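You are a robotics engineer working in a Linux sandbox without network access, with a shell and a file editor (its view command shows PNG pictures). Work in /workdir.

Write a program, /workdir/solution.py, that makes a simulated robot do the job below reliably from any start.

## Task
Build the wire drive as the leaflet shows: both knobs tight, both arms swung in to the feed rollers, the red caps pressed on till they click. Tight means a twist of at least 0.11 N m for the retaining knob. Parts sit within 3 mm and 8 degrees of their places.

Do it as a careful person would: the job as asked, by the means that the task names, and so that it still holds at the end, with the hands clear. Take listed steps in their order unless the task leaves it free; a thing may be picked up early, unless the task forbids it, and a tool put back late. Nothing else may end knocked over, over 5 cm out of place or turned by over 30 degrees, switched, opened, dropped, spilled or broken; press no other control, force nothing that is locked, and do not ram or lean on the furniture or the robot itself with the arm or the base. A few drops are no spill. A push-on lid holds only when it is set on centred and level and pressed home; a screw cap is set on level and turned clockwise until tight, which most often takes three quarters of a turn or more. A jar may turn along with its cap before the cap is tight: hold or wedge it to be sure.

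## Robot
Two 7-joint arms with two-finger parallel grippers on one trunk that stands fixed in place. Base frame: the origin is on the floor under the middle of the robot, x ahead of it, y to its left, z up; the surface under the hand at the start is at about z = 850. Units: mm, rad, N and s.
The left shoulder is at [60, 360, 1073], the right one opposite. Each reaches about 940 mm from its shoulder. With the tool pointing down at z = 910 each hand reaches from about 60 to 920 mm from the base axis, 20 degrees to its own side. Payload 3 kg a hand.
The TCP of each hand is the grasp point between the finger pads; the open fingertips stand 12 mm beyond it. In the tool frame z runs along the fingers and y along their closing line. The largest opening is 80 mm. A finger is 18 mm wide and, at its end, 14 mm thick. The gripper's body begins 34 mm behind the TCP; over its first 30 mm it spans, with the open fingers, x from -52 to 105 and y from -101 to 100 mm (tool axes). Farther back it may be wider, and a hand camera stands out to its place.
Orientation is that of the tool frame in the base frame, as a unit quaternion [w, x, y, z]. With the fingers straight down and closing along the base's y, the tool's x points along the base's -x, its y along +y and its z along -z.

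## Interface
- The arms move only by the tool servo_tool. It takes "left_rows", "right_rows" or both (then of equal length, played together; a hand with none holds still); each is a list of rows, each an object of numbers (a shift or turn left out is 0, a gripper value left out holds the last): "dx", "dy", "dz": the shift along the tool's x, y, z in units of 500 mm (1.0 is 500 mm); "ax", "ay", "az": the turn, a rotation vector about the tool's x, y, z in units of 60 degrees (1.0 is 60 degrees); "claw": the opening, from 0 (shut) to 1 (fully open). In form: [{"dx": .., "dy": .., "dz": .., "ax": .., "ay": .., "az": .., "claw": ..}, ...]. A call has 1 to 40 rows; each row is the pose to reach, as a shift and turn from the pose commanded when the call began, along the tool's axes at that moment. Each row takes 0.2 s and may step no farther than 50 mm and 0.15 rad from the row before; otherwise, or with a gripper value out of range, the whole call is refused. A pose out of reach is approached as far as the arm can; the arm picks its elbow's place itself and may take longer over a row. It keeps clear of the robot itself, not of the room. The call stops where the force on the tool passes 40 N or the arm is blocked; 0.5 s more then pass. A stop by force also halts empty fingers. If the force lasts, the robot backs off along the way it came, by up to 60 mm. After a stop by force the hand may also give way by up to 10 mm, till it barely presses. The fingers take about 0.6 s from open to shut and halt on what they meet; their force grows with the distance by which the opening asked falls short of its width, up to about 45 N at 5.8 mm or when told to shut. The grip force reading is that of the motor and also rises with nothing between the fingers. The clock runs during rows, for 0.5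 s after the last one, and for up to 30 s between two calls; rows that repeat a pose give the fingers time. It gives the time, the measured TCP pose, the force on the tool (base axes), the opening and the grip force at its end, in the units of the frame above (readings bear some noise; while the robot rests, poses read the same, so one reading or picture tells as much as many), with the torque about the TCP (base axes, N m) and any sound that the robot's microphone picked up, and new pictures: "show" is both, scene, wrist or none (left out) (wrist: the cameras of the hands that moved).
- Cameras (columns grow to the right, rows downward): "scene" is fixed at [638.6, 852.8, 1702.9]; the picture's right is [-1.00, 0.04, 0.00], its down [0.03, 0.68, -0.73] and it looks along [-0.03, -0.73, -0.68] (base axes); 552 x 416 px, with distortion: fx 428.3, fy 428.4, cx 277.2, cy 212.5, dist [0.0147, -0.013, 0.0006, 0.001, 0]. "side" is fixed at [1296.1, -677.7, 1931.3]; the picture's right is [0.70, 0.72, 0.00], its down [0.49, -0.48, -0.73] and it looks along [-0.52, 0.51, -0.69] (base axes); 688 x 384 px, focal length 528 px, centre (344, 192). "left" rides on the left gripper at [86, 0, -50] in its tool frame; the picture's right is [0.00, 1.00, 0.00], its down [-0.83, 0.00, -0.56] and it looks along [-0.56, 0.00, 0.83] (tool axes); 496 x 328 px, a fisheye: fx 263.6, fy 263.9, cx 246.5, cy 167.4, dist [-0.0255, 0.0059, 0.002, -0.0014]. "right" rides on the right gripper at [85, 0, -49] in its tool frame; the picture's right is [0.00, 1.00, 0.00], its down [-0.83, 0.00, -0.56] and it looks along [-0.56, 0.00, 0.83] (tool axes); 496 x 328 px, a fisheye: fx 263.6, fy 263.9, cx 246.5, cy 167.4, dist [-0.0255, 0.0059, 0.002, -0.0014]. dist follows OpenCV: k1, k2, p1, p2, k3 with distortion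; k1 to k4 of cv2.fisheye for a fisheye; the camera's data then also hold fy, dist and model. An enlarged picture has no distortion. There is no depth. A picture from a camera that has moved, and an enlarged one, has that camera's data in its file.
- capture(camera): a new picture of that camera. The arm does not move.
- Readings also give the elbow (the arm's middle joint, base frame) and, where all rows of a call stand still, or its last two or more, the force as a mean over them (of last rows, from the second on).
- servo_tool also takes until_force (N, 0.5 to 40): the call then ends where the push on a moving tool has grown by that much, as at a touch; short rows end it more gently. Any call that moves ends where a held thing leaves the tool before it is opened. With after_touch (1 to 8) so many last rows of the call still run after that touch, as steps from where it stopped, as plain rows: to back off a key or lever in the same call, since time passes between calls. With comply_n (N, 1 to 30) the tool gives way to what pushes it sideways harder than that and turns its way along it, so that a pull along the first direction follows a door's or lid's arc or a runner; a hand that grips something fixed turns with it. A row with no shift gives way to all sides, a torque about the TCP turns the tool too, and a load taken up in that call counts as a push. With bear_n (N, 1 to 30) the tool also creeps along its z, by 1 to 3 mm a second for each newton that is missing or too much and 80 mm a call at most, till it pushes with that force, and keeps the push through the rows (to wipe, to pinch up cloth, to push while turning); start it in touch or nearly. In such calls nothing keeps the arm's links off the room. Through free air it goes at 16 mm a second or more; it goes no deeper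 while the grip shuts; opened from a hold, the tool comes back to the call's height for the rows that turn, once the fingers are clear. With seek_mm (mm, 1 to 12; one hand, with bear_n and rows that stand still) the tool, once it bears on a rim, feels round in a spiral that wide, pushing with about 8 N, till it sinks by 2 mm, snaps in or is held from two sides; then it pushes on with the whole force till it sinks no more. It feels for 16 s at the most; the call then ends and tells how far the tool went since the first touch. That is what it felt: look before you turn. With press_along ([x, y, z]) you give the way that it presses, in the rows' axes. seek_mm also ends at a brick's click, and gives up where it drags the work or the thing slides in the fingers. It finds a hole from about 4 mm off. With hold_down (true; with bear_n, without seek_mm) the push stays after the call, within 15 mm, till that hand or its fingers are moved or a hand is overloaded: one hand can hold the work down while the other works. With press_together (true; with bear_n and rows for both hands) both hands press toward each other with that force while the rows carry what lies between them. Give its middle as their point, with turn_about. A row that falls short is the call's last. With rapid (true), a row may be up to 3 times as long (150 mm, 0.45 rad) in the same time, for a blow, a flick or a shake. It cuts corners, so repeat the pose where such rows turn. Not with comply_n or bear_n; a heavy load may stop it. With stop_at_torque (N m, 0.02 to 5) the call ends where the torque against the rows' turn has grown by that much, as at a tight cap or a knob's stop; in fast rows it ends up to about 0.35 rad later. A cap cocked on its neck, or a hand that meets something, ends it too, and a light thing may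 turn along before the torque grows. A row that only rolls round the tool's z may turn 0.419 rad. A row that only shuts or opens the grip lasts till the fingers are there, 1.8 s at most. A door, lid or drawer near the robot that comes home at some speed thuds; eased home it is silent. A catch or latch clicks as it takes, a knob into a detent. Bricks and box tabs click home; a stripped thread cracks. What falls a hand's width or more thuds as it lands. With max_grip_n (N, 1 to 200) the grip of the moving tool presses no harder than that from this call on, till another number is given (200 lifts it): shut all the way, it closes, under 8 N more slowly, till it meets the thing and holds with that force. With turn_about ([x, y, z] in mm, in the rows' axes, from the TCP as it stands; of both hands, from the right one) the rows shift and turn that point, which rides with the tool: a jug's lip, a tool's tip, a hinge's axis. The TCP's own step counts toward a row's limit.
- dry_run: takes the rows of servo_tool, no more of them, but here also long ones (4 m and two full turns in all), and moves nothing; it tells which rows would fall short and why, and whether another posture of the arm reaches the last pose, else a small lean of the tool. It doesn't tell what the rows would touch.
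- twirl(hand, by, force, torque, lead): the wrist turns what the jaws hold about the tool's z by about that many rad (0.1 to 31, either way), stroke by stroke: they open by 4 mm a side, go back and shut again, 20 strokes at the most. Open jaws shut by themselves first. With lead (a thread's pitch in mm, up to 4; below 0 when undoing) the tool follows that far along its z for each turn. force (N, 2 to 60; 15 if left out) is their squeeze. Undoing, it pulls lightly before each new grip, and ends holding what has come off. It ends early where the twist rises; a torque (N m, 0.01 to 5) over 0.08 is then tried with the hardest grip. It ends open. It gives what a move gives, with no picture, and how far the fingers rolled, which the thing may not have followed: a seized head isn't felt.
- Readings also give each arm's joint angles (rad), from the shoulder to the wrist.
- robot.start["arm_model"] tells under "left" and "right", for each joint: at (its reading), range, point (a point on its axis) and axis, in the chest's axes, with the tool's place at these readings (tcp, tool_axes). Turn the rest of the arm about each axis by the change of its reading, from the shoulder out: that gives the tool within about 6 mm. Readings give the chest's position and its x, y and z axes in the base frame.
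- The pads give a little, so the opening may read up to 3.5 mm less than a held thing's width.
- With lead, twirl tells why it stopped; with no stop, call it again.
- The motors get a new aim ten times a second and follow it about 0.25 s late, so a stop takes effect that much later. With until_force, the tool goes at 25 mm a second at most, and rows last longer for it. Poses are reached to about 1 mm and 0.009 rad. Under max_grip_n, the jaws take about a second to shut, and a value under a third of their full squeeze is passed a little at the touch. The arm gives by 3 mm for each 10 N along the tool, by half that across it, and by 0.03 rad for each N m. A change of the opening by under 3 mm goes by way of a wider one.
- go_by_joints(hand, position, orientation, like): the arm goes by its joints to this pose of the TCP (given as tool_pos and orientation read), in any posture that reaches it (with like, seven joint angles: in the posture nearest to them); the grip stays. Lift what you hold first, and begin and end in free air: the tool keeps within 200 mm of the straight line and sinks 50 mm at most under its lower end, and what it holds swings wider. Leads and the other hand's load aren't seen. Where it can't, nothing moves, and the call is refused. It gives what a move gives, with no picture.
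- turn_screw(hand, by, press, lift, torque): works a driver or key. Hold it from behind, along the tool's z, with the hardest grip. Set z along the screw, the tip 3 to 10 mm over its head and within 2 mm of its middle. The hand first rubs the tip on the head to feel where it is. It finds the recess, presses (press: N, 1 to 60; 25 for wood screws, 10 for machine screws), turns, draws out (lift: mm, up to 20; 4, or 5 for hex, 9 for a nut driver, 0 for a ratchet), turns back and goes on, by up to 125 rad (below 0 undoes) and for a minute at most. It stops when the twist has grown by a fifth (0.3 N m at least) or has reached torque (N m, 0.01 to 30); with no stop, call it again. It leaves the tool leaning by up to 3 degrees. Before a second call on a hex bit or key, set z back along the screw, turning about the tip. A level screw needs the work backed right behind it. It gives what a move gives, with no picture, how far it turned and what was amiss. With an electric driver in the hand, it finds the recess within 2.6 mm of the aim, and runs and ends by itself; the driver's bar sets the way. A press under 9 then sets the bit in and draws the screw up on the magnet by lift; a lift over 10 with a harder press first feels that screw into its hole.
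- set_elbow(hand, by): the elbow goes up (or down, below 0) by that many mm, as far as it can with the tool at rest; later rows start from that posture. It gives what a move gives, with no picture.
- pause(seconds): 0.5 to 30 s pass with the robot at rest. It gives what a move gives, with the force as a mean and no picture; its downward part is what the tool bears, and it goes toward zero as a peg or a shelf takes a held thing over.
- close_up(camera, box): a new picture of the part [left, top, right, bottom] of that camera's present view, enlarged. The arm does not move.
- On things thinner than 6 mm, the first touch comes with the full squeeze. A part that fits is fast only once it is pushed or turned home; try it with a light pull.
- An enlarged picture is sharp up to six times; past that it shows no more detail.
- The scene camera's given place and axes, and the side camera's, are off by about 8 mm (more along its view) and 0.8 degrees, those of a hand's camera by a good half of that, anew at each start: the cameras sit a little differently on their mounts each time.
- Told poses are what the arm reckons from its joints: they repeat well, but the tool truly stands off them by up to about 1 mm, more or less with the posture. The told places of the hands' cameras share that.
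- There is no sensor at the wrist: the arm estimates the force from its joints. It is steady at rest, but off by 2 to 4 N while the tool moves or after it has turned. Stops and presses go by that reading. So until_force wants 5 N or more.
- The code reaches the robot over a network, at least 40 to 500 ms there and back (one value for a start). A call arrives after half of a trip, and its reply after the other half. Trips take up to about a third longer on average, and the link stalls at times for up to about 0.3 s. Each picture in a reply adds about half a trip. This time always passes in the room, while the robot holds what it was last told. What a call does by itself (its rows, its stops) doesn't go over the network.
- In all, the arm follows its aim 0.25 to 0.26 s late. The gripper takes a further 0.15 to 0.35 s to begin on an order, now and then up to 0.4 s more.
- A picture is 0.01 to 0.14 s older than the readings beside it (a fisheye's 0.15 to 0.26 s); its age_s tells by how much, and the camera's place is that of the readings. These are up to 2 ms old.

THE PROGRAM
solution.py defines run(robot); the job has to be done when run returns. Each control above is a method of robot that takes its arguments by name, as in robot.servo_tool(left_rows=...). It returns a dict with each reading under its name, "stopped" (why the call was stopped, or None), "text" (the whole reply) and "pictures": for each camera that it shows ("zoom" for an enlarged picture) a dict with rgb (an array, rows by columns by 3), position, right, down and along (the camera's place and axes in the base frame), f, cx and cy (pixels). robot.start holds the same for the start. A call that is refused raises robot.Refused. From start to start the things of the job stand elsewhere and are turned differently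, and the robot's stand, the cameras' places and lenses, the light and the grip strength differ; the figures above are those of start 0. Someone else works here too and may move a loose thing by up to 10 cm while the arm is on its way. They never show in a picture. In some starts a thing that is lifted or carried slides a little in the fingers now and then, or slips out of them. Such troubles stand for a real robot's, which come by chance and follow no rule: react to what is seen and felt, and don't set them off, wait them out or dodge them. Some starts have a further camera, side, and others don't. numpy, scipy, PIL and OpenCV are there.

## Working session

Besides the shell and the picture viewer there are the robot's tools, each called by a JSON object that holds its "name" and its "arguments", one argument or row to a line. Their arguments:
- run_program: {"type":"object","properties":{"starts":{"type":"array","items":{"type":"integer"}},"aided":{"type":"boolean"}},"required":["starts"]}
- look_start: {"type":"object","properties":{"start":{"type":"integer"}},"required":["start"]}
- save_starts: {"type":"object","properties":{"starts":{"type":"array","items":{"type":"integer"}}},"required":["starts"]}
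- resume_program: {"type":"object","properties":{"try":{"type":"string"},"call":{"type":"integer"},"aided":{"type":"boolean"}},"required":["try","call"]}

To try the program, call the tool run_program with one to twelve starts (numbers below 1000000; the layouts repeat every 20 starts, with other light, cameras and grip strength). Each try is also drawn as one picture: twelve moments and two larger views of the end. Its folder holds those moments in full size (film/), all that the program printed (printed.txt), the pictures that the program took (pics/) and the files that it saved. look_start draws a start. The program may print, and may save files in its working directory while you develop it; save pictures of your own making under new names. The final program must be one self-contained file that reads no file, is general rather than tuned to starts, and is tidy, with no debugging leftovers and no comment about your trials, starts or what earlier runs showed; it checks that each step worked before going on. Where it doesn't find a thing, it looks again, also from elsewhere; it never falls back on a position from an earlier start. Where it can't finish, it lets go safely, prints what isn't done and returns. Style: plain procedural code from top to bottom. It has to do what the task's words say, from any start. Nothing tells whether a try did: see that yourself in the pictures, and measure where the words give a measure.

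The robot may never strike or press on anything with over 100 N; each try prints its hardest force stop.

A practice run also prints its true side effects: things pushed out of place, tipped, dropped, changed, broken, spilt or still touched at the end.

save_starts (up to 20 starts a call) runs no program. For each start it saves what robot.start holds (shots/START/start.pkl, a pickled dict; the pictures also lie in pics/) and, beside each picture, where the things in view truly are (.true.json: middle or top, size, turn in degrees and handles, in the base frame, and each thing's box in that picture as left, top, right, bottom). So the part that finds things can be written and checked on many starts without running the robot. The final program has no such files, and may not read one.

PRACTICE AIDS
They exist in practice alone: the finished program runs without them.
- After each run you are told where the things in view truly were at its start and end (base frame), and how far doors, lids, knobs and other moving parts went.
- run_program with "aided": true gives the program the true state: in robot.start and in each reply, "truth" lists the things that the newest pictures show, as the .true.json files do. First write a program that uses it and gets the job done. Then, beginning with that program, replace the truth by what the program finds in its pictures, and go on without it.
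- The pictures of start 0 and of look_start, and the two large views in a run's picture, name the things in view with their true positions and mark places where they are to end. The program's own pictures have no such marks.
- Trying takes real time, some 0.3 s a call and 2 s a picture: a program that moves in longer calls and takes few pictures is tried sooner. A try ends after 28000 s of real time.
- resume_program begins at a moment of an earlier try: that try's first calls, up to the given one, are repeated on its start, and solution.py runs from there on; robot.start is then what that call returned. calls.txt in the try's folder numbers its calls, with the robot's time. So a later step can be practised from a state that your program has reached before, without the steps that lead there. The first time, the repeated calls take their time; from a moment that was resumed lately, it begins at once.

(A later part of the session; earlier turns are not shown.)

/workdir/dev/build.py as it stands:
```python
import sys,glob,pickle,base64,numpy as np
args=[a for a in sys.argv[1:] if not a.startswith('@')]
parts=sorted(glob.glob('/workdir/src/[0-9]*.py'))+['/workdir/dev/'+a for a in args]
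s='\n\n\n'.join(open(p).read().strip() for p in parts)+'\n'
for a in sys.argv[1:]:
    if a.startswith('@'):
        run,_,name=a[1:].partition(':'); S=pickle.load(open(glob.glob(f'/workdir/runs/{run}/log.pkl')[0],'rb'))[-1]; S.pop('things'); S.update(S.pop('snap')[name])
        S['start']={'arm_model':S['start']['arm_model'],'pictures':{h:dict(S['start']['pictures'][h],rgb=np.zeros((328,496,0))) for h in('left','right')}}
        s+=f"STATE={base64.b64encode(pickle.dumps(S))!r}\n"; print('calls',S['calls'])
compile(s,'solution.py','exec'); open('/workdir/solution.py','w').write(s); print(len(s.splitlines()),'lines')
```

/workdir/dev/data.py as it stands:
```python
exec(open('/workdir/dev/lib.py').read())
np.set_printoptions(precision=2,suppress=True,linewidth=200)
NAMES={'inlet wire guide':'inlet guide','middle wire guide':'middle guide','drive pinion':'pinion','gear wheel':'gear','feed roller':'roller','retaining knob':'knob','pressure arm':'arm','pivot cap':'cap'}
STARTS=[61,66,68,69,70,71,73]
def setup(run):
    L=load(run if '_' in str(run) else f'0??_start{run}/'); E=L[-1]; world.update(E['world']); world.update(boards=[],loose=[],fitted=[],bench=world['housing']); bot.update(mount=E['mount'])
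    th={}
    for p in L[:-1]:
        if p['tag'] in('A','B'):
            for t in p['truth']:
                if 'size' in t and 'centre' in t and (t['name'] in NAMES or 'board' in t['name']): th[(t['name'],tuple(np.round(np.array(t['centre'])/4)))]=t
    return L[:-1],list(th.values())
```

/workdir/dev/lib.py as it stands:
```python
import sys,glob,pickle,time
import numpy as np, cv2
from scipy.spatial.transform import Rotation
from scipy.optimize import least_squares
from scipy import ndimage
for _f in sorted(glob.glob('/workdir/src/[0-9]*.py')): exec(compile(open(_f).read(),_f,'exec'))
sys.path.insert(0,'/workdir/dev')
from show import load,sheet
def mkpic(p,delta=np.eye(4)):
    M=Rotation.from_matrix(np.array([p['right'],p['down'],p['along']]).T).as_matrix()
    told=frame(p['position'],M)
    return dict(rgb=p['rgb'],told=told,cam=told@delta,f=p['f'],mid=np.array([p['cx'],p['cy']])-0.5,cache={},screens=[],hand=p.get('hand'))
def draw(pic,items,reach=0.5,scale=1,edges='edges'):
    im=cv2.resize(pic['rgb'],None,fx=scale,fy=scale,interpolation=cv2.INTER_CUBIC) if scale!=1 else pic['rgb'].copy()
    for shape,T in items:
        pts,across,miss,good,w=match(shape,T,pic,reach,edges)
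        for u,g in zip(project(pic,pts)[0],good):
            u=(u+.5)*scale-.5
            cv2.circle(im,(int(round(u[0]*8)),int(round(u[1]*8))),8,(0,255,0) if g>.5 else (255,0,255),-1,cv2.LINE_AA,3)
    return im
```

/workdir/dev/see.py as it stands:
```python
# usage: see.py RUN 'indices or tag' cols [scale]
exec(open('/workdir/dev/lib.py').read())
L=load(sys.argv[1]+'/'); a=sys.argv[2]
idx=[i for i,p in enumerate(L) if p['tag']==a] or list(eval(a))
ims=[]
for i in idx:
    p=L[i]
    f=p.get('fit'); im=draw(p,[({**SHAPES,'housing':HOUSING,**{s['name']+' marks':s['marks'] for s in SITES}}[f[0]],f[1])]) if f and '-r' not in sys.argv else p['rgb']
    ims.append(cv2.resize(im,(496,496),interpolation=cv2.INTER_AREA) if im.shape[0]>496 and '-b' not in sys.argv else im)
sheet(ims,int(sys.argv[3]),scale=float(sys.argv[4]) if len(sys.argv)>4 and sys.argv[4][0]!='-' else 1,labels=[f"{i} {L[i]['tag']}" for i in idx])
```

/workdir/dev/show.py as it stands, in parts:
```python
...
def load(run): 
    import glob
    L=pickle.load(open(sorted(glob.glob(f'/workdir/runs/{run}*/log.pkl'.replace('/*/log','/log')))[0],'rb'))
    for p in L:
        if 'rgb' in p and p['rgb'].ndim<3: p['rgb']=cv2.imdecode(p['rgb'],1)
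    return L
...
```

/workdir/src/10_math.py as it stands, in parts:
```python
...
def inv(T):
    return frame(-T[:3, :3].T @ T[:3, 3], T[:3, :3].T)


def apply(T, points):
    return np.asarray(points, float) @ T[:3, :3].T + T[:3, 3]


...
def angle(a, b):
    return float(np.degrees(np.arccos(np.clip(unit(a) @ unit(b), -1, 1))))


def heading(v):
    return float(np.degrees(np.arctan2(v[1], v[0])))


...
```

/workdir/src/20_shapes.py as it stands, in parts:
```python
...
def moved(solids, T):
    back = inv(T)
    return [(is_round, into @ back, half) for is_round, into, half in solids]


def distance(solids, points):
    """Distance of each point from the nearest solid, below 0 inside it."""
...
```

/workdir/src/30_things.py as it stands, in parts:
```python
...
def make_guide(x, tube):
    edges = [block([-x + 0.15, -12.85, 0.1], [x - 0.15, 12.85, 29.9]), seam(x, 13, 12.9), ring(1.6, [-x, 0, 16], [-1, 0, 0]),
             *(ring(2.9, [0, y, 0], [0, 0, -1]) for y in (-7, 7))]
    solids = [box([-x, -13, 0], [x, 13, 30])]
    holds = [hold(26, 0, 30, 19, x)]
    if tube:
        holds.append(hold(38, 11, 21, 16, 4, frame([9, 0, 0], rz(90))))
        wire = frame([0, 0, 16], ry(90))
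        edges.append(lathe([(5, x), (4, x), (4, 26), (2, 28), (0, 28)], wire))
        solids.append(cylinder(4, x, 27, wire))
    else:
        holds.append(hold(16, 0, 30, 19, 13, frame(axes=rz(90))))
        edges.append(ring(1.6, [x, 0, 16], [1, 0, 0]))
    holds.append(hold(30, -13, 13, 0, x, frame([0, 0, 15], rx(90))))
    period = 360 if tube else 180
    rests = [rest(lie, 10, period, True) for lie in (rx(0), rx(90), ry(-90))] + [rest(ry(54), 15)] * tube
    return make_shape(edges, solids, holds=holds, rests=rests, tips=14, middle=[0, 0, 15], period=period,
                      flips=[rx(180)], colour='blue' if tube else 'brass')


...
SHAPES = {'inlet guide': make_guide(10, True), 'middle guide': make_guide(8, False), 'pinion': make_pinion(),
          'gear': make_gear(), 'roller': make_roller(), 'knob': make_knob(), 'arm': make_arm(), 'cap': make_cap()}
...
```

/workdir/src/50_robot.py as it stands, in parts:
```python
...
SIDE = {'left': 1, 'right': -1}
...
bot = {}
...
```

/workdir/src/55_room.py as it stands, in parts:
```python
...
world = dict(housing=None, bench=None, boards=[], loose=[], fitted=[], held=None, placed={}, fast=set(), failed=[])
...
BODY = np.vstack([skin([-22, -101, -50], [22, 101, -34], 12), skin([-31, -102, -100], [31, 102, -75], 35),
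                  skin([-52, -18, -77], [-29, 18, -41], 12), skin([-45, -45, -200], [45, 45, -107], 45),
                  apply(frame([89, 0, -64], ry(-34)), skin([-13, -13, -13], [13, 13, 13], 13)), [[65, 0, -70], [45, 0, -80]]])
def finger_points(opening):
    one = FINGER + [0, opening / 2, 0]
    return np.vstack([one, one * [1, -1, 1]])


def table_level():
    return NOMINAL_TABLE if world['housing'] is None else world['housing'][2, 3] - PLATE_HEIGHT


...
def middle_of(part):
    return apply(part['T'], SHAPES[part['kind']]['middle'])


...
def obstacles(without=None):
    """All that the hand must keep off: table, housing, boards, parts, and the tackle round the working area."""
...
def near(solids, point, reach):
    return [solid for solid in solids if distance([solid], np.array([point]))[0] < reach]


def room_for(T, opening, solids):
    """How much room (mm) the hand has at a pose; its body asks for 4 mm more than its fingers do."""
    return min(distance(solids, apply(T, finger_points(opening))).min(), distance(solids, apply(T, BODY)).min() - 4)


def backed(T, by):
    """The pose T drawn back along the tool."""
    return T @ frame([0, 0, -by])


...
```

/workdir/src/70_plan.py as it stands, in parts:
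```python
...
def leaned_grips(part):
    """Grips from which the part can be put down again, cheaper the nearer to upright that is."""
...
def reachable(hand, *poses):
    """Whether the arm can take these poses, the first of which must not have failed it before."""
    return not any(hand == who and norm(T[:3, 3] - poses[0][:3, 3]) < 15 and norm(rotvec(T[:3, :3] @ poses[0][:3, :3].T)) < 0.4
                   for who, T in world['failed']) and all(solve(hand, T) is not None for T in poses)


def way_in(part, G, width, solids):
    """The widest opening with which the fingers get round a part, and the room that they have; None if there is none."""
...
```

```bash
cd /workdir && export OMP_NUM_THREADS=1 OPENBLAS_NUM_THREADS=1; cat > /tmp/q.py <<'EOF'
exec(open('/workdir/dev/data.py').read())
s=71
L,th=setup(s); E=load(f'0??_start{s}/')[-1]; world['boards']=pickle.load(open(f'/tmp/det{s}.pkl','rb'))[1]
class R: start=E['start']
bot.update(robot=R,reading=dict(E['reading'])); world.update(held=None,failed=[])
world['loose']=pickle.load(open(f'/tmp/parts{s}.pkl','rb'))
part=[p for p in world['loose'] if p['kind']=='inlet guide'][0]
gs=sorted(leaned_grips(part),key=lambda g:g[0]); print(len(gs))
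solids=near(obstacles(part),middle_of(part),220)
gs=sorted(gs,key=lambda g:-room_for(part['T']@g[1],g[2],solids))
for c,G,w in gs[:16]:
    g=part['T']@G; own=moved(SHAPES[part['kind']]['solids'],inv(G)); B=apply(g,BODY); d=distance(solids,B)
    print(round(c,1),w,round(angle(g[:3,2],[0,0,-1])),round(heading(-g[:3,0])),round(g[2,3]-table_level()),round(room_for(g,w,solids),1),'f',round(distance(solids,apply(g,finger_points(w))).min(),1),'b',round(d.min(),1),(B[d.argmin()]-world['housing'][:3,3]).round(),way_in(part,G,w,solids),[reachable(h,g,backed(g,40)) for h in SIDE])
print([ (round(room_for(part['T']@G,w,solids),1),round((part['T']@G)[2,3]-table_level())) for c,G,w in gs if w==30][:10])
EOF
python3 /tmp/q.py
```

```text
1360
111.0 38 0 -103 23 1.0 f 1.0 b 8.7 [ 75. 123.   7.] None [True, False]
111.0 38 0 77 23 1.0 f 1.0 b 8.7 [ 75. 123.   7.] None [True, True]
111.0 38 0 -103 23 1.0 f 1.0 b 12.7 [ 76. 129.   7.] None [True, False]
111.0 38 0 77 23 1.0 f 1.0 b 12.7 [ 76. 129.   7.] None [True, True]
109.7 38 0 -103 23 1.0 f 1.0 b 10.5 [ 75. 126.   7.] None [True, False]
109.7 38 0 77 23 1.0 f 1.0 b 10.5 [ 75. 126.   7.] None [True, True]
112.5 30 18 167 29 0.7 f 5.7 b 4.7 [-45. 110.   5.] None [True, True]
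112.5 30 18 -13 29 0.7 f 5.7 b 4.7 [-45. 110.   5.] None [True, True]
110.7 30 12 167 29 0.5 f 5.3 b 4.5 [-4. 88. 16.] None [True, True]
110.7 30 12 -13 29 0.5 f 5.3 b 4.5 [-4. 88. 16.] None [True, True]
111.3 38 6 -103 23 0.4 f 0.4 b 8.0 [ 75. 124.   5.] None [True, False]
111.3 38 6 77 23 0.4 f 0.4 b 8.0 [ 75. 124.   5.] None [True, True]
111.3 38 6 -103 23 0.4 f 0.4 b 13.3 [ 76. 127.   9.] None [True, False]
111.3 38 6 77 23 0.4 f 0.4 b 13.3 [ 76. 127.   9.] None [True, True]
110.0 38 6 -103 23 0.1 f 0.1 b 6.0 [ 74. 121.   4.] None [True, False]
110.0 38 6 77 23 0.1 f 0.1 b 6.0 [ 74. 121.   4.] None [True, True]
[(np.float64(0.7), 29), (np.float64(0.7), 29), (np.float64(0.5), 29), (np.float64(0.5), 29), (np.float64(0.0), 29), (np.float64(0.0), 29), (np.float64(-0.1), 28), (np.float64(-0.1), 28), (np.float64(-0.2), 28), (np.float64(-0.2), 28)]
```

```bash
cd /workdir && export OMP_NUM_THREADS=1 OPENBLAS_NUM_THREADS=1; sed -i 's/hold(26, 0, 30, 19, x)/hold(26, 0, 30, 19, 6)/; s/hold(16, 0, 30, 19, 13, /hold(16, 0, 30, 19, 6, /; s/hold(30, -13, 13, 0, x, /hold(30, -13, 13, 0, 6, /' src/30_things.py && python3 dev/plan.py 71 61 66 69 && python3 dev/build.py hooks.py t_full.py
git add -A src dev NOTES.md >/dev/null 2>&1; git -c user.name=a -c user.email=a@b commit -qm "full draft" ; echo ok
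```

```text
== 71
 inlet guide   | t90 l lean-12 w30+14 drop lean-39 t90 at[104. 348.] | t90 l lean-18 w38+14 drop lean54 t18 at[ 93. 335.] | t0 l lean0 w26+14 ON room 6.1 6s
 middle guide  | t90 r lean-30 w26+14 drop lean54 t6 at[ -52. -381.] | t0 r lean0 w16+14 ON room 8.7 1s
 second knob   | t90 r lean-30 w28+14 drop lean60 t0 at[ -72. -360.] | t0 r lean0 w28+14 ON room 2.6 1s
 second arm    | t26 r lean26 w22+14 ON room 10.6 1s
== 61
 middle guide  | t0 r lean6 w26+14 drop lean6 t0 at[ 10. 280.] | t0 l lean0 w16+14 ON room 8.7 1s
 pinion        | t36 l lean36 w20+14 ON room 6.5 0s
 second gear   | t44 r lean44 w41+14 ON room 1.8 1s
 second cap    | t90 r lean-0 w20+14 drop lean0 t90 at[ -45. -346.] | t90 r lean48 w20+14 drop lean-33 t9 at[ -51. -340.] | t0 r lean-0 w20+14 ON room 4.8 2s
== 66
 middle guide  | t90 r lean-30 w16+14 drop lean57 t3 at[ -90. -341.] | t0 r lean0 w16+14 ON room 8.7 1s
 first gear    | t49 l lean-15 w41+14 drop lean48 t1 at[-70. 260.] | t0 l lean0 w41+14 ON room 1.8 2s
 second roller | t31 r lean31 w37+14 ON room 2.7 1s
 second knob   | t180 r lean48 w28+14 drop lean-33 t99 at[ -80. -357.] | t90 r lean48 w28+14 drop lean-33 t9 at[ -71. -360.] | t0 r lean-0 w28+14 ON room 2.6 3s
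== 69
 middle guide  | t90 r lean-30 w16+14 drop lean57 t3 at[ -90. -281.] | t0 r lean0 w16+14 ON room 8.7 1s
 second gear   | t27 l lean-27 w41+14 ON room 1.8 0s
 second cap    | t180 r lean48 w20+14 drop lean-33 t99 at[ -77. -358.] | t90 r lean-30 w20+14 drop lean42 t18 at[ -68. -362.] | t0 r lean-0 w20+14 ON room 4.8 3s
1977 lines
okbash: git: command not found
```

```bash
cd /workdir && mkdir -p bak && cp -r src bak/src_1045
```

```text
(no output)
```

{"name": "run_program", "arguments": {
  "starts": [1,2,3,4,5,6,7,11,12]
}}

```text
start 1: the program ran to its end; ended at 1597 s after 860 calls; force stops 0; side effects: none; picture: runs/018_start1/film.png
truly, at the start (base frame, mm): middle wire guide middle [581.0, -258.0, 865.0], turned 102.0 degrees; inlet wire guide middle [534.0, 307.0, 881.0], turned 103.0 degrees; drive pinion middle [472.0, 319.0, 869.0], turned -1.0 degrees; gear wheel middle [433.0, 19.0, 855.0], turned -29.0 degrees; feed roller middle [451.0, -159.0, 856.0], turned 49.0 degrees; pressure arm middle [638.0, 303.0, 878.0], turned 125.0 degrees; gear wheel middle [451.0, 228.0, 868.0], turned 19.0 degrees; feed roller middle [599.0, -496.0, 872.0], turned 149.0 degrees; pressure arm middle [665.0, -411.0, 878.0], turned -44.0 degrees; retaining knob middle [546.0, -430.0, 875.0], turned -90.0 degrees; pivot cap middle [611.0, 73.0, 858.0], turned -45.0 degrees; retaining knob middle [574.0, -366.0, 875.0], turned 145.0 degrees; pivot cap middle [444.0, -423.0, 860.0], turned -89.0 degrees; wire drive housing middle [575.0, -90.0, 890.0], turned -90.0 degrees; gear board middle [589.0, 236.0, 858.0], turned -74.0 degrees; knurled fixture pin middle [800.0, -50.0, 859.0], turned -90.0 degrees
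truly, at the end (base frame, mm): middle wire guide middle [561.0, -83.0, 915.0], turned -90.0 degrees; inlet wire guide middle [561.0, -4.0, 915.0], turned -90.0 degrees; drive pinion middle [525.0, -82.0, 910.0], turned -135.0 degrees; gear wheel middle [542.0, -47.0, 905.0], turned 48.0 degrees; feed roller middle [542.0, -47.0, 916.0], turned -19.0 degrees; pressure arm middle [589.0, -27.0, 912.0], turned -118.0 degrees; gear wheel middle [541.0, -118.0, 905.0], turned 100.0 degrees; feed roller middle [541.0, -119.0, 916.0], turned 141.0 degrees; pressure arm middle [589.0, -139.0, 912.0], turned 117.0 degrees; retaining knob middle [541.0, -119.0, 931.0], turned -16.0 degrees; pivot cap middle [603.0, -1.0, 931.0], turned -27.0 degrees; retaining knob middle [542.0, -47.0, 931.0], turned 170.0 degrees; pivot cap middle [602.0, -165.0, 931.0], turned -52.0 degrees; emergency stop knob middle [340.0, 534.0, 932.0], slid to 0.0 (shut 0.0, open 7.0); axis far button middle [285.0, 612.0, 910.0], slid to -0.0 (shut 0.0, open 4.0); roller board middle [586.0, -400.0, 858.0], turned -91.0 degrees
truly, parts that move: emergency stop knob slides from 0 (shut) to 7 (open) mm: 0 at the start, 0 to 0 on the way, 0 at the end; axis far button slides from 0 (shut) to 4 (open) mm: -0 at the start, -0 to -0 on the way, -0 at the end; axis carriage slides from 0 (shut) to 1300 (open) mm: 0 at the start, 0 to 0 on the way, 0 at the end
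The wire drive is built.

start 2: the program ran to its end; ended at 1283 s after 600 calls; force stops 0; side effects: none; picture: runs/018_start2/film.png
truly, at the start (base frame, mm): middle wire guide middle [589.0, -465.0, 865.0], turned 161.0 degrees; inlet wire guide middle [704.0, 265.0, 881.0], turned 23.0 degrees; drive pinion middle [495.0, 256.0, 870.0], turned 102.0 degrees; gear wheel middle [587.0, 134.0, 855.0], turned 118.0 degrees; feed roller middle [646.0, -426.0, 872.0], turned -85.0 degrees; pressure arm middle [520.0, 162.0, 877.0], turned -116.0 degrees; gear wheel middle [482.0, -14.0, 855.0], turned 172.0 degrees; feed roller middle [589.0, -243.0, 872.0], turned -98.0 degrees; pressure arm middle [621.0, -333.0, 878.0], turned 83.0 degrees; retaining knob middle [508.0, -124.0, 859.0], turned -164.0 degrees; pivot cap middle [716.0, 188.0, 874.0], turned -104.0 degrees; retaining knob middle [529.0, -245.0, 875.0], turned -34.0 degrees; pivot cap middle [563.0, -194.0, 858.0], turned -180.0 degrees; roller board middle [581.0, -332.0, 858.0], turned -91.0 degrees; gear board middle [633.0, 277.0, 858.0], turned -85.0 degrees; wire drive housing middle [625.0, -40.0, 890.0], turned -90.0 degrees
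truly, at the end (base frame, mm): middle wire guide middle [612.0, -33.0, 915.0], turned -90.0 degrees; inlet wire guide middle [611.0, 46.0, 915.0], turned -90.0 degrees; drive pinion middle [575.0, -33.0, 910.0], turned -69.0 degrees; gear wheel middle [593.0, 3.0, 905.0], turned -45.0 degrees; feed roller middle [593.0, -69.0, 916.0], turned -101.0 degrees; pressure arm middle [640.0, 23.0, 912.0], turned -117.0 degrees; gear wheel middle [592.0, -69.0, 905.0], turned 107.0 degrees; feed roller middle [593.0, 3.0, 916.0], turned -112.0 degrees; pressure arm middle [640.0, -89.0, 912.0], turned 118.0 degrees; retaining knob middle [592.0, 3.0, 931.0], turned -164.0 degrees; pivot cap middle [653.0, 49.0, 931.0], turned -103.0 degrees; retaining knob middle [593.0, -69.0, 931.0], turned -14.0 degrees; pivot cap middle [654.0, -115.0, 931.0], turned 77.0 degrees; emergency stop knob middle [390.0, 584.0, 932.0], slid to 0.0 (shut 0.0, open 7.0); roller board middle [581.0, -332.0, 858.0], turned -91.0 degrees; axis far button middle [335.0, 662.0, 910.0], slid to -0.0 (shut 0.0, open 4.0)
truly, parts that move: emergency stop knob slides from 0 (shut) to 7 (open) mm: 0 at the start, 0 to 0 on the way, 0 at the end; axis carriage slides from 0 (shut) to 1300 (open) mm: 0 at the start, 0 to 0 on the way, 0 at the end; axis far button slides from 0 (shut) to 4 (open) mm: -0 at the start, -0 to -0 on the way, -0 at the end
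The wire drive is built.

start 3: the program ran to its end; ended at 1543 s after 723 calls; force stops 0; side effects: none; picture: runs/018_start3/film.png
truly, at the start (base frame, mm): middle wire guide middle [491.0, -142.0, 865.0], turned -76.0 degrees; inlet wire guide middle [508.0, 161.0, 865.0], turned 56.0 degrees; drive pinion middle [700.0, 351.0, 876.0], turned -76.0 degrees; gear wheel middle [607.0, 192.0, 855.0], turned -149.0 degrees; feed roller middle [550.0, -306.0, 872.0], turned -41.0 degrees; pressure arm middle [609.0, 449.0, 871.0], turned -74.0 degrees; gear wheel middle [712.0, 242.0, 871.0], turned 166.0 degrees; feed roller middle [606.0, -375.0, 872.0], turned -173.0 degrees; pressure arm middle [708.0, -262.0, 878.0], turned -93.0 degrees; retaining knob middle [711.0, -153.0, 859.0], turned -142.0 degrees; pivot cap middle [467.0, 189.0, 858.0], turned -131.0 degrees; retaining knob middle [545.0, -432.0, 859.0], turned -3.0 degrees; pivot cap middle [569.0, -257.0, 874.0], turned 83.0 degrees; roller board middle [621.0, -298.0, 858.0], turned -93.0 degrees; wire drive housing middle [625.0, 10.0, 890.0], turned -90.0 degrees; gear board middle [628.0, 323.0, 858.0], turned -89.0 degrees
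truly, at the end (base frame, mm): middle wire guide middle [610.0, 16.0, 915.0], turned 90.0 degrees; inlet wire guide middle [611.0, 95.0, 915.0], turned -90.0 degrees; drive pinion middle [574.0, 17.0, 910.0], turned -61.0 degrees; gear wheel middle [591.0, 53.0, 905.0], turned -144.0 degrees; feed roller middle [591.0, 52.0, 916.0], turned 80.0 degrees; pressure arm middle [639.0, 72.0, 912.0], turned -118.0 degrees; gear wheel middle [591.0, -20.0, 905.0], turned 137.0 degrees; feed roller middle [591.0, -19.0, 916.0], turned 164.0 degrees; pressure arm middle [639.0, -40.0, 912.0], turned 117.0 degrees; retaining knob middle [591.0, 52.0, 931.0], turned -159.0 degrees; pivot cap middle [653.0, 98.0, 931.0], turned -55.0 degrees; retaining knob middle [591.0, -20.0, 931.0], turned 100.0 degrees; pivot cap middle [652.0, -66.0, 931.0], turned 99.0 degrees; emergency stop knob middle [390.0, 634.0, 932.0], slid to 0.0 (shut 0.0, open 7.0); roller board middle [621.0, -298.0, 858.0], turned -93.0 degrees; gear board middle [628.0, 323.0, 858.0], turned -89.0 degrees
truly, parts that move: emergency stop knob slides from 0 (shut) to 7 (open) mm: 0 at the start, 0 to 0 on the way, 0 at the end; axis carriage slides from 0 (shut) to 1300 (open) mm: 0 at the start, 0 to 0 on the way, 0 at the end
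The wire drive is built.

start 4: the program ran to its end; ended at 848 s after 516 calls; force stops 0; side effects: none; picture: runs/018_start4/film.png
truly, at the start (base frame, mm): middle wire guide middle [479.0, -108.0, 865.0], turned -156.0 degrees; inlet wire guide middle [562.0, 461.0, 881.0], turned 148.0 degrees; drive pinion middle [521.0, 265.0, 876.0], turned -162.0 degrees; gear wheel middle [614.0, 297.0, 871.0], turned 169.0 degrees; feed roller middle [594.0, -367.0, 856.0], turned -130.0 degrees; pressure arm middle [645.0, 412.0, 878.0], turned -67.0 degrees; gear wheel middle [489.0, 482.0, 863.0], turned -173.0 degrees; feed roller middle [572.0, -236.0, 872.0], turned 98.0 degrees; pressure arm middle [444.0, -276.0, 875.0], turned -178.0 degrees; retaining knob middle [438.0, -192.0, 862.0], turned 29.0 degrees; pivot cap middle [460.0, 196.0, 858.0], turned 40.0 degrees; retaining knob middle [658.0, -110.0, 859.0], turned -106.0 degrees; pivot cap middle [658.0, -279.0, 874.0], turned 166.0 degrees; roller board middle [583.0, -245.0, 858.0], turned -89.0 degrees; gear board middle [608.0, 368.0, 858.0], turned -87.0 degrees; hollow metal block middle [842.0, -59.0, 906.0], turned -90.0 degrees
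truly, at the end (base frame, mm): middle wire guide middle [479.0, -108.0, 865.0], turned -156.0 degrees; inlet wire guide middle [543.0, 394.0, 881.0], turned 139.0 degrees; drive pinion middle [521.0, 265.0, 876.0], turned -162.0 degrees; gear wheel middle [614.0, 297.0, 871.0], turned 169.0 degrees; feed roller middle [594.0, -367.0, 856.0], turned -130.0 degrees; pressure arm middle [645.0, 412.0, 878.0], turned -67.0 degrees; gear wheel middle [489.0, 482.0, 863.0], turned -173.0 degrees; feed roller middle [572.0, -236.0, 872.0], turned 98.0 degrees; pressure arm middle [444.0, -276.0, 875.0], turned -178.0 degrees; retaining knob middle [438.0, -192.0, 862.0], turned 29.0 degrees; pivot cap middle [460.0, 196.0, 858.0], turned 40.0 degrees; retaining knob middle [658.0, -110.0, 859.0], turned -106.0 degrees; pivot cap middle [658.0, -279.0, 874.0], turned 166.0 degrees; steel test strip middle [530.0, -490.0, 853.0], turned -87.0 degrees; emergency stop knob middle [340.0, 683.0, 932.0], slid to 0.0 (shut 0.0, open 7.0); gear board middle [608.0, 368.0, 858.0], turned -87.0 degrees
truly, parts that move: emergency stop knob slides from 0 (shut) to 7 (open) mm: 0 at the start, 0 to 0 on the way, 0 at the end; axis far button slides from 0 (shut) to 4 (open) mm: -0 at the start, -0 to -0 on the way, -0 at the end; axis carriage slides from 0 (shut) to 1300 (open) mm: 0 at the start, 0 to 0 on the way, 0 at the end
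Stopped: the inlet guide could not be fitted. Not done: inlet guide, middle guide, pinion, first gear, second gear, first roller, second roller, first knob, second knob, first arm, second arm, first cap, second cap

start 5: the program ran to its end; ended at 845 s after 517 calls; force stops 0; side effects: none; picture: runs/018_start5/film.png
truly, at the start (base frame, mm): middle wire guide middle [565.0, -53.0, 865.0], turned 110.0 degrees; inlet wire guide middle [684.0, 281.0, 881.0], turned 144.0 degrees; drive pinion middle [628.0, 193.0, 860.0], turned -117.0 degrees; gear wheel middle [539.0, 279.0, 867.0], turned -78.0 degrees; feed roller middle [643.0, -153.0, 856.0], turned -163.0 degrees; pressure arm middle [770.0, 335.0, 878.0], turned 119.0 degrees; gear wheel middle [564.0, 438.0, 855.0], turned -89.0 degrees; feed roller middle [634.0, -313.0, 872.0], turned -37.0 degrees; pressure arm middle [727.0, -339.0, 878.0], turned -10.0 degrees; retaining knob middle [504.0, -364.0, 859.0], turned 153.0 degrees; pivot cap middle [685.0, 196.0, 858.0], turned -167.0 degrees; retaining knob middle [736.0, -443.0, 859.0], turned 104.0 degrees; pivot cap middle [755.0, -145.0, 858.0], turned 57.0 degrees; roller board middle [688.0, -299.0, 858.0], turned -91.0 degrees; gear board middle [675.0, 315.0, 858.0], turned -90.0 degrees; wire drive housing middle [675.0, 10.0, 890.0], turned -90.0 degrees
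truly, at the end (base frame, mm): middle wire guide middle [565.0, -53.0, 865.0], turned 110.0 degrees; inlet wire guide middle [644.0, 324.0, 881.0], turned 132.0 degrees; drive pinion middle [628.0, 193.0, 860.0], turned -117.0 degrees; gear wheel middle [539.0, 279.0, 867.0], turned -78.0 degrees; feed roller middle [643.0, -153.0, 856.0], turned -163.0 degrees; pressure arm middle [770.0, 335.0, 878.0], turned 119.0 degrees; gear wheel middle [564.0, 438.0, 855.0], turned -89.0 degrees; feed roller middle [634.0, -313.0, 872.0], turned -37.0 degrees; pressure arm middle [727.0, -339.0, 878.0], turned -10.0 degrees; retaining knob middle [504.0, -364.0, 859.0], turned 153.0 degrees; pivot cap middle [685.0, 196.0, 858.0], turned -167.0 degrees; retaining knob middle [736.0, -443.0, 859.0], turned 104.0 degrees; pivot cap middle [755.0, -145.0, 858.0], turned 57.0 degrees; emergency stop knob middle [440.0, 633.0, 932.0], slid to 0.0 (shut 0.0, open 7.0); axis far button middle [385.0, 712.0, 910.0], slid to -0.0 (shut 0.0, open 4.0); steel test strip middle [630.0, -540.0, 853.0], turned -87.0 degrees
truly, parts that move: emergency stop knob slides from 0 (shut) to 7 (open) mm: 0 at the start, 0 to 0 on the way, 0 at the end; axis far button slides from 0 (shut) to 4 (open) mm: -0 at the start, -0 to -0 on the way, -0 at the end; axis carriage slides from 0 (shut) to 1300 (open) mm: 0 at the start, 0 to 0 on the way, 0 at the end
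Stopped: the inlet guide could not be fitted. Not done: inlet guide, middle guide, pinion, first gear, second gear, first roller, second roller, first knob, second knob, first arm, second arm, first cap, second cap

start 6: the program ran to its end; ended at 1690 s after 905 calls; force stops 0; side effects: none; picture: runs/018_start6/film.png
truly, at the start (base frame, mm): middle wire guide middle [503.0, -240.0, 863.0], turned -103.0 degrees; inlet wire guide middle [536.0, 145.0, 865.0], turned -145.0 degrees; drive pinion middle [543.0, 1.0, 860.0], turned -97.0 degrees; gear wheel middle [562.0, 226.0, 869.0], turned 83.0 degrees; feed roller middle [643.0, -409.0, 865.0], turned 105.0 degrees; pressure arm middle [634.0, 398.0, 878.0], turned -116.0 degrees; gear wheel middle [768.0, 327.0, 871.0], turned -48.0 degrees; feed roller middle [549.0, -147.0, 856.0], turned -57.0 degrees; pressure arm middle [661.0, -240.0, 878.0], turned 142.0 degrees; retaining knob middle [613.0, -161.0, 859.0], turned 31.0 degrees; pivot cap middle [768.0, 232.0, 858.0], turned 117.0 degrees; retaining knob middle [712.0, -439.0, 859.0], turned 28.0 degrees; pivot cap middle [725.0, -314.0, 874.0], turned 159.0 degrees; gear board middle [676.0, 339.0, 858.0], turned -86.0 degrees; roller board middle [675.0, -295.0, 858.0], turned -90.0 degrees; wire drive housing middle [675.0, 10.0, 890.0], turned -90.0 degrees
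truly, at the end (base frame, mm): middle wire guide middle [661.0, 17.0, 915.0], turned 90.0 degrees; inlet wire guide middle [661.0, 95.0, 915.0], turned -90.0 degrees; drive pinion middle [625.0, 17.0, 910.0], turned -95.0 degrees; gear wheel middle [642.0, 52.0, 905.0], turned -74.0 degrees; feed roller middle [642.0, -19.0, 916.0], turned 124.0 degrees; pressure arm middle [690.0, 72.0, 912.0], turned -118.0 degrees; gear wheel middle [642.0, -19.0, 905.0], turned -81.0 degrees; feed roller middle [642.0, 52.0, 916.0], turned -34.0 degrees; pressure arm middle [689.0, -40.0, 912.0], turned 117.0 degrees; retaining knob middle [642.0, 53.0, 931.0], turned 94.0 degrees; pivot cap middle [703.0, 98.0, 931.0], turned 151.0 degrees; retaining knob middle [642.0, -19.0, 931.0], turned -12.0 degrees; pivot cap middle [702.0, -66.0, 931.0], turned -179.0 degrees; emergency stop knob middle [440.0, 633.0, 932.0], slid to 0.0 (shut 0.0, open 7.0); axis far button middle [385.0, 712.0, 910.0], slid to -0.0 (shut 0.0, open 4.0); gear board middle [676.0, 339.0, 858.0], turned -86.0 degrees
truly, parts that move: emergency stop knob slides from 0 (shut) to 7 (open) mm: 0 at the start, 0 to 0 on the way, 0 at the end; axis far button slides from 0 (shut) to 4 (open) mm: -0 at the start, -0 to -0 on the way, -0 at the end; axis carriage slides from 0 (shut) to 1300 (open) mm: 0 at the start, 0 to 0 on the way, 0 at the end; axis home button slides from 0 (shut) to 4 (open) mm: -0 at the start, -0 to -0 on the way, -0 at the end
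second knob: the knob is no longer where it was
The wire drive is built.

start 7: the program ran to its end; ended at 816 s after 522 calls; force stops 0; side effects: none; picture: runs/018_start7/film.png
truly, at the start (base frame, mm): middle wire guide middle [577.0, -308.0, 881.0], turned 34.0 degrees; inlet wire guide middle [447.0, 432.0, 869.0], turned -135.0 degrees; drive pinion middle [659.0, 185.0, 860.0], turned -29.0 degrees; gear wheel middle [679.0, 415.0, 865.0], turned -57.0 degrees; feed roller middle [525.0, -260.0, 872.0], turned -77.0 degrees; pressure arm middle [707.0, 303.0, 878.0], turned 169.0 degrees; gear wheel middle [529.0, 288.0, 871.0], turned 128.0 degrees; feed roller middle [512.0, -330.0, 867.0], turned 126.0 degrees; pressure arm middle [713.0, -309.0, 878.0], turned 133.0 degrees; retaining knob middle [720.0, -171.0, 859.0], turned 158.0 degrees; pivot cap middle [511.0, 186.0, 858.0], turned 112.0 degrees; retaining knob middle [642.0, -300.0, 875.0], turned 80.0 degrees; pivot cap middle [678.0, -379.0, 874.0], turned -133.0 degrees; roller board middle [650.0, -321.0, 858.0], turned -91.0 degrees; gear board middle [615.0, 309.0, 858.0], turned -94.0 degrees; wire drive housing middle [625.0, 10.0, 890.0], turned -90.0 degrees
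truly, at the end (base frame, mm): middle wire guide middle [577.0, -308.0, 881.0], turned 34.0 degrees; inlet wire guide middle [595.0, 362.0, 881.0], turned 135.0 degrees; drive pinion middle [659.0, 185.0, 860.0], turned -29.0 degrees; gear wheel middle [679.0, 415.0, 865.0], turned -57.0 degrees; feed roller middle [525.0, -260.0, 872.0], turned -77.0 degrees; pressure arm middle [707.0, 303.0, 878.0], turned 169.0 degrees; gear wheel middle [529.0, 288.0, 871.0], turned 128.0 degrees; feed roller middle [512.0, -330.0, 867.0], turned 126.0 degrees; pressure arm middle [713.0, -309.0, 878.0], turned 133.0 degrees; retaining knob middle [720.0, -171.0, 859.0], turned 158.0 degrees; pivot cap middle [511.0, 186.0, 858.0], turned 112.0 degrees; retaining knob middle [642.0, -300.0, 875.0], turned 80.0 degrees; pivot cap middle [678.0, -379.0, 874.0], turned -133.0 degrees; emergency stop knob middle [390.0, 633.0, 932.0], slid to 0.0 (shut 0.0, open 7.0); gear board middle [615.0, 309.0, 858.0], turned -94.0 degrees; steel test strip middle [580.0, -540.0, 853.0], turned -87.0 degrees
truly, parts that move: emergency stop knob slides from 0 (shut) to 7 (open) mm: 0 at the start, 0 to 0 on the way, 0 at the end; axis far button slides from 0 (shut) to 4 (open) mm: -0 at the start, -0 to -0 on the way, -0 at the end; axis carriage slides from 0 (shut) to 1300 (open) mm: 0 at the start, 0 to 0 on the way, 0 at the end
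Stopped: the inlet guide could not be fitted. Not done: inlet guide, middle guide, pinion, first gear, second gear, first roller, second roller, first knob, second knob, first arm, second arm, first cap, second cap

start 11: the program ran to its end; ended at 2086 s after 909 calls; force stops 0; side effects: none; picture: runs/018_start11/film.png
truly, at the start (base frame, mm): middle wire guide middle [772.0, -531.0, 858.0], turned 146.0 degrees; inlet wire guide middle [655.0, 84.0, 863.0], turned 167.0 degrees; drive pinion middle [610.0, 94.0, 860.0], turned 126.0 degrees; gear wheel middle [700.0, 339.0, 855.0], turned 39.0 degrees; feed roller middle [553.0, -381.0, 872.0], turned -174.0 degrees; pressure arm middle [671.0, 188.0, 878.0], turned -174.0 degrees; gear wheel middle [555.0, 15.0, 855.0], turned 83.0 degrees; feed roller middle [705.0, -458.0, 872.0], turned 80.0 degrees; pressure arm middle [736.0, -277.0, 870.0], turned 24.0 degrees; retaining knob middle [544.0, -223.0, 859.0], turned 12.0 degrees; pivot cap middle [671.0, 239.0, 874.0], turned 119.0 degrees; retaining knob middle [520.0, -472.0, 864.0], turned 95.0 degrees; pivot cap middle [664.0, -343.0, 874.0], turned -72.0 degrees; emergency stop knob middle [440.0, 533.0, 932.0], slid to 0.0 (shut 0.0, open 7.0); axis far button middle [385.0, 612.0, 910.0], slid to -0.0 (shut 0.0, open 4.0); axis home button middle [385.0, 662.0, 910.0], slid to -0.0 (shut 0.0, open 4.0)
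truly, at the end (base frame, mm): middle wire guide middle [662.0, -83.0, 915.0], turned 90.0 degrees; inlet wire guide middle [662.0, -4.0, 915.0], turned -90.0 degrees; drive pinion middle [626.0, -83.0, 910.0], turned 143.0 degrees; gear wheel middle [643.0, -119.0, 905.0], turned 38.0 degrees; feed roller middle [643.0, -47.0, 916.0], turned 171.0 degrees; pressure arm middle [690.0, -27.0, 912.0], turned -118.0 degrees; gear wheel middle [644.0, -47.0, 905.0], turned 7.0 degrees; feed roller middle [643.0, -119.0, 916.0], turned 75.0 degrees; pressure arm middle [690.0, -139.0, 912.0], turned 118.0 degrees; retaining knob middle [643.0, -47.0, 931.0], turned -34.0 degrees; pivot cap middle [704.0, -1.0, 931.0], turned 121.0 degrees; retaining knob middle [643.0, -119.0, 931.0], turned -30.0 degrees; pivot cap middle [704.0, -165.0, 931.0], turned -52.0 degrees; emergency stop knob middle [440.0, 533.0, 932.0], slid to 0.0 (shut 0.0, open 7.0); axis far button middle [385.0, 612.0, 910.0], slid to -0.0 (shut 0.0, open 4.0); axis home button middle [385.0, 662.0, 910.0], slid to -0.0 (shut 0.0, open 4.0)
truly, parts that move: emergency stop knob slides from 0 (shut) to 7 (open) mm: 0 at the start, 0 to 0 on the way, 0 at the end; axis far button slides from 0 (shut) to 4 (open) mm: -0 at the start, -0 to -0 on the way, -0 at the end; axis home button slides from 0 (shut) to 4 (open) mm: -0 at the start, -0 to -0 on the way, -0 at the end; axis carriage slides from 0 (shut) to 1300 (open) mm: 0 at the start, 0 to 0 on the way, 0 at the end
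inlet guide: the fingers met something on their way to the inlet guide
inlet guide: the fingers met something on their way to the inlet guide
inlet guide: the left hand did not get there: stopped in row 5 (left hand): the arm was blocked; the commanded pose is now the measured one
inlet guide: the left hand did not get there: stopped in row 3 (left hand): the arm was blocked; the commanded pose is now the measured one
first gear: the right hand did not get there: stopped in row 7 (right hand): the held thing left the tool; the commanded pose is now the measured one
The wire drive is built.

start 12: the program ran to its end; ended at 1546 s after 743 calls; force stops 0; side effects: none; picture: runs/018_start12/film.png
truly, at the start (base frame, mm): middle wire guide middle [640.0, -326.0, 858.0], turned 22.0 degrees; inlet wire guide middle [644.0, 308.0, 868.0], turned 101.0 degrees; drive pinion middle [712.0, 290.0, 860.0], turned -86.0 degrees; gear wheel middle [705.0, 537.0, 855.0], turned 100.0 degrees; feed roller middle [560.0, -89.0, 868.0], turned 138.0 degrees; pressure arm middle [673.0, 414.0, 878.0], turned 75.0 degrees; gear wheel middle [580.0, 523.0, 866.0], turned 104.0 degrees; feed roller middle [547.0, 53.0, 856.0], turned -138.0 degrees; pressure arm middle [760.0, -177.0, 878.0], turned 80.0 degrees; retaining knob middle [704.0, -50.0, 859.0], turned 144.0 degrees; pivot cap middle [769.0, 317.0, 874.0], turned -54.0 degrees; retaining knob middle [601.0, -175.0, 875.0], turned 25.0 degrees; pivot cap middle [739.0, -249.0, 874.0], turned 59.0 degrees; roller board middle [675.0, -195.0, 858.0], turned -90.0 degrees; wire drive housing middle [675.0, 110.0, 890.0], turned -90.0 degrees; gear board middle [675.0, 415.0, 858.0], turned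 -90.0 degrees
truly, at the end (base frame, mm): middle wire guide middle [662.0, 117.0, 915.0], turned 90.0 degrees; inlet wire guide middle [662.0, 196.0, 915.0], turned -90.0 degrees; drive pinion middle [625.0, 117.0, 910.0], turned -50.0 degrees; gear wheel middle [643.0, 81.0, 905.0], turned 110.0 degrees; feed roller middle [643.0, 81.0, 916.0], turned 140.0 degrees; pressure arm middle [690.0, 173.0, 912.0], turned -117.0 degrees; gear wheel middle [643.0, 153.0, 905.0], turned -70.0 degrees; feed roller middle [643.0, 153.0, 916.0], turned 152.0 degrees; pressure arm middle [690.0, 61.0, 912.0], turned 117.0 degrees; retaining knob middle [643.0, 153.0, 931.0], turned -140.0 degrees; pivot cap middle [704.0, 199.0, 931.0], turned -55.0 degrees; retaining knob middle [643.0, 81.0, 931.0], turned 61.0 degrees; pivot cap middle [704.0, 35.0, 931.0], turned 76.0 degrees; steel test strip middle [630.0, -440.0, 853.0], turned -87.0 degrees; emergency stop knob middle [440.0, 733.0, 932.0], slid to 0.0 (shut 0.0, open 7.0); gear board middle [675.0, 415.0, 858.0], turned -90.0 degrees
truly, parts that move: emergency stop knob slides from 0 (shut) to 7 (open) mm: 0 at the start, 0 to 0 on the way, 0 at the end; axis far button slides from 0 (shut) to 4 (open) mm: -0 at the start, -0 to -0 on the way, -0 at the end; axis carriage slides from 0 (shut) to 1300 (open) mm: 0 at the start, 0 to 0 on the way, 0 at the end
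first arm: the arm is no longer where it was
The wire drive is built.
```

```bash
cd /workdir; for s in 4 5; do grep -v "survey:" runs/018_start$s/trace.txt | cut -c1-170 | sed -n '6,22p'; echo; done; tail -qn1 runs/018_start*/trace.txt
```

```text
[ 114   153s] == inlet guide
[ 118   190s]    inspect: [570.1 455.9 866.4] tilt 0 yaw 148 share 0.53 moved 1.0  #31..32
[ 118   190s]    plan_pick: left lean 0 yaw -32 width 26 open 40 inhand tilt 0 
[ 126   204s]    take_hold: gap 25.5 share 0.65 P [ 0.  0. 19.] axis [-0.  0. -1.]  #33
[ 128   206s]    measure_held: share 0.69 P [-0.28 -0.18 19.61] axis [-0. -0. -1.]  #34
[ 128   206s]    plan_drop: at [-12. 320. -14.] lean 0 part tilt 0 
[ 132   212s]    measure_held: share 0.75 P [ 0.06 -0.08 19.39] axis [-0. -0. -1.]  #35
[ 133   215s]       play 6 -> [549.4 386.9 885.8] aim z 885.8 F [ 0.4 -1.9  0.8] part [549.35 386.91 866.41] | None
[ 135   219s]    put_down:   #35
[ 140   227s]    inspect: [549.5 387.1 866.4] tilt 0 yaw 138 share 0.57 moved 0.3  #36..37
[ 140   227s]    plan_pick: left lean 0 yaw -42 width 26 open 40 inhand tilt 0 
[ 148   241s]    take_hold: gap 25.8 share 0.59 P [ 0.  0. 19.] axis [-0.  0. -1.]  #38
[ 150   243s]    measure_held: share 0.76 P [ 0.17 -0.08 18.2 ] axis [-0.  0. -1.]  #39
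[ 150   243s]    plan_drop: at [-11. 320. -16.] lean 0 part tilt 0 
[ 152   245s]    measure_held: share 0.73 P [ 0.11 -0.09 18.21] axis [-0.  0. -1.]  #40
[ 153   248s]       play 6 -> [550.4 387.8 885.3] aim z 884.6 F [-0.8 -0.2  0. ] part [550.24 387.77 867.09] | None
[ 155   252s]    put_down:   #40

[ 114   150s] == inlet guide
[ 118   186s]    inspect: [691.7 275.1 865.4] tilt 0 yaw 143 share 0.57 moved 4.6  #31..32
[ 118   186s]    plan_pick: left lean 0 yaw -37 width 26 open 40 inhand tilt 0 
[ 126   202s]    take_hold: gap 25.6 share 0.47 P [ 0.  0. 19.] axis [-0.  0. -1.]  #33
[ 128   204s]    measure_held: share 0.70 P [ 1.28 -0.14 17.7 ] axis [-0. -0. -1.]  #34
[ 128   204s]    plan_drop: at [ -9. 299. -16.] lean 0 part tilt 0 
[ 132   210s]    measure_held: share 0.69 P [ 1.22 -0.13 17.76] axis [-0. -0. -1.]  #35
[ 133   213s]       play 6 -> [651.7 316.3 884.7] aim z 883.2 F [-2.1  0.4  4.7] part [650.94 317.08 866.93] | None
[ 135   216s]    put_down:   #35
[ 140   225s]    inspect: [650.9 317.3 865.4] tilt 0 yaw 131 share 0.55 moved 1.5  #36..37
[ 140   225s]    plan_pick: left lean 0 yaw -49 width 26 open 40 inhand tilt 0 
[ 148   238s]    take_hold: gap 25.6 share 0.58 P [ 0.  0. 19.] axis [-0.  0. -1.]  #38
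[ 150   240s]    measure_held: share 0.71 P [ 1.63 -0.13 17.75] axis [ 0. -0. -1.]  #39
[ 150   240s]    plan_drop: at [ -9. 299. -16.] lean 0 part tilt 0 
[ 152   242s]    measure_held: share 0.71 P [ 1.63 -0.12 17.73] axis [ 0. -0. -1.]  #40
[ 153   245s]       play 6 -> [652.  315.5 884.4] aim z 883.2 F [0.3 1.  0.1] part [650.85 316.69 866.67] | force as was asked; the commanded pose now lies on the row's
[ 155   249s]    put_down:   #40

[ 860  1597s] end; real 1776 cpu 146 rss MB 451
[ 909  2086s] end; real 1997 cpu 163 rss MB 399
[ 743  1546s] end; real 1657 cpu 134 rss MB 349
[ 600  1282s] end; real 1430 cpu 109 rss MB 382
[ 723  1543s] end; real 1667 cpu 129 rss MB 360
[ 516   848s] end; real 791 cpu 113 rss MB 379
[ 517   845s] end; real 828 cpu 111 rss MB 358
[ 905  1690s] end; real 1785 cpu 136 rss MB 409
[ 522   816s] end; real 769 cpu 112 rss MB 351
```

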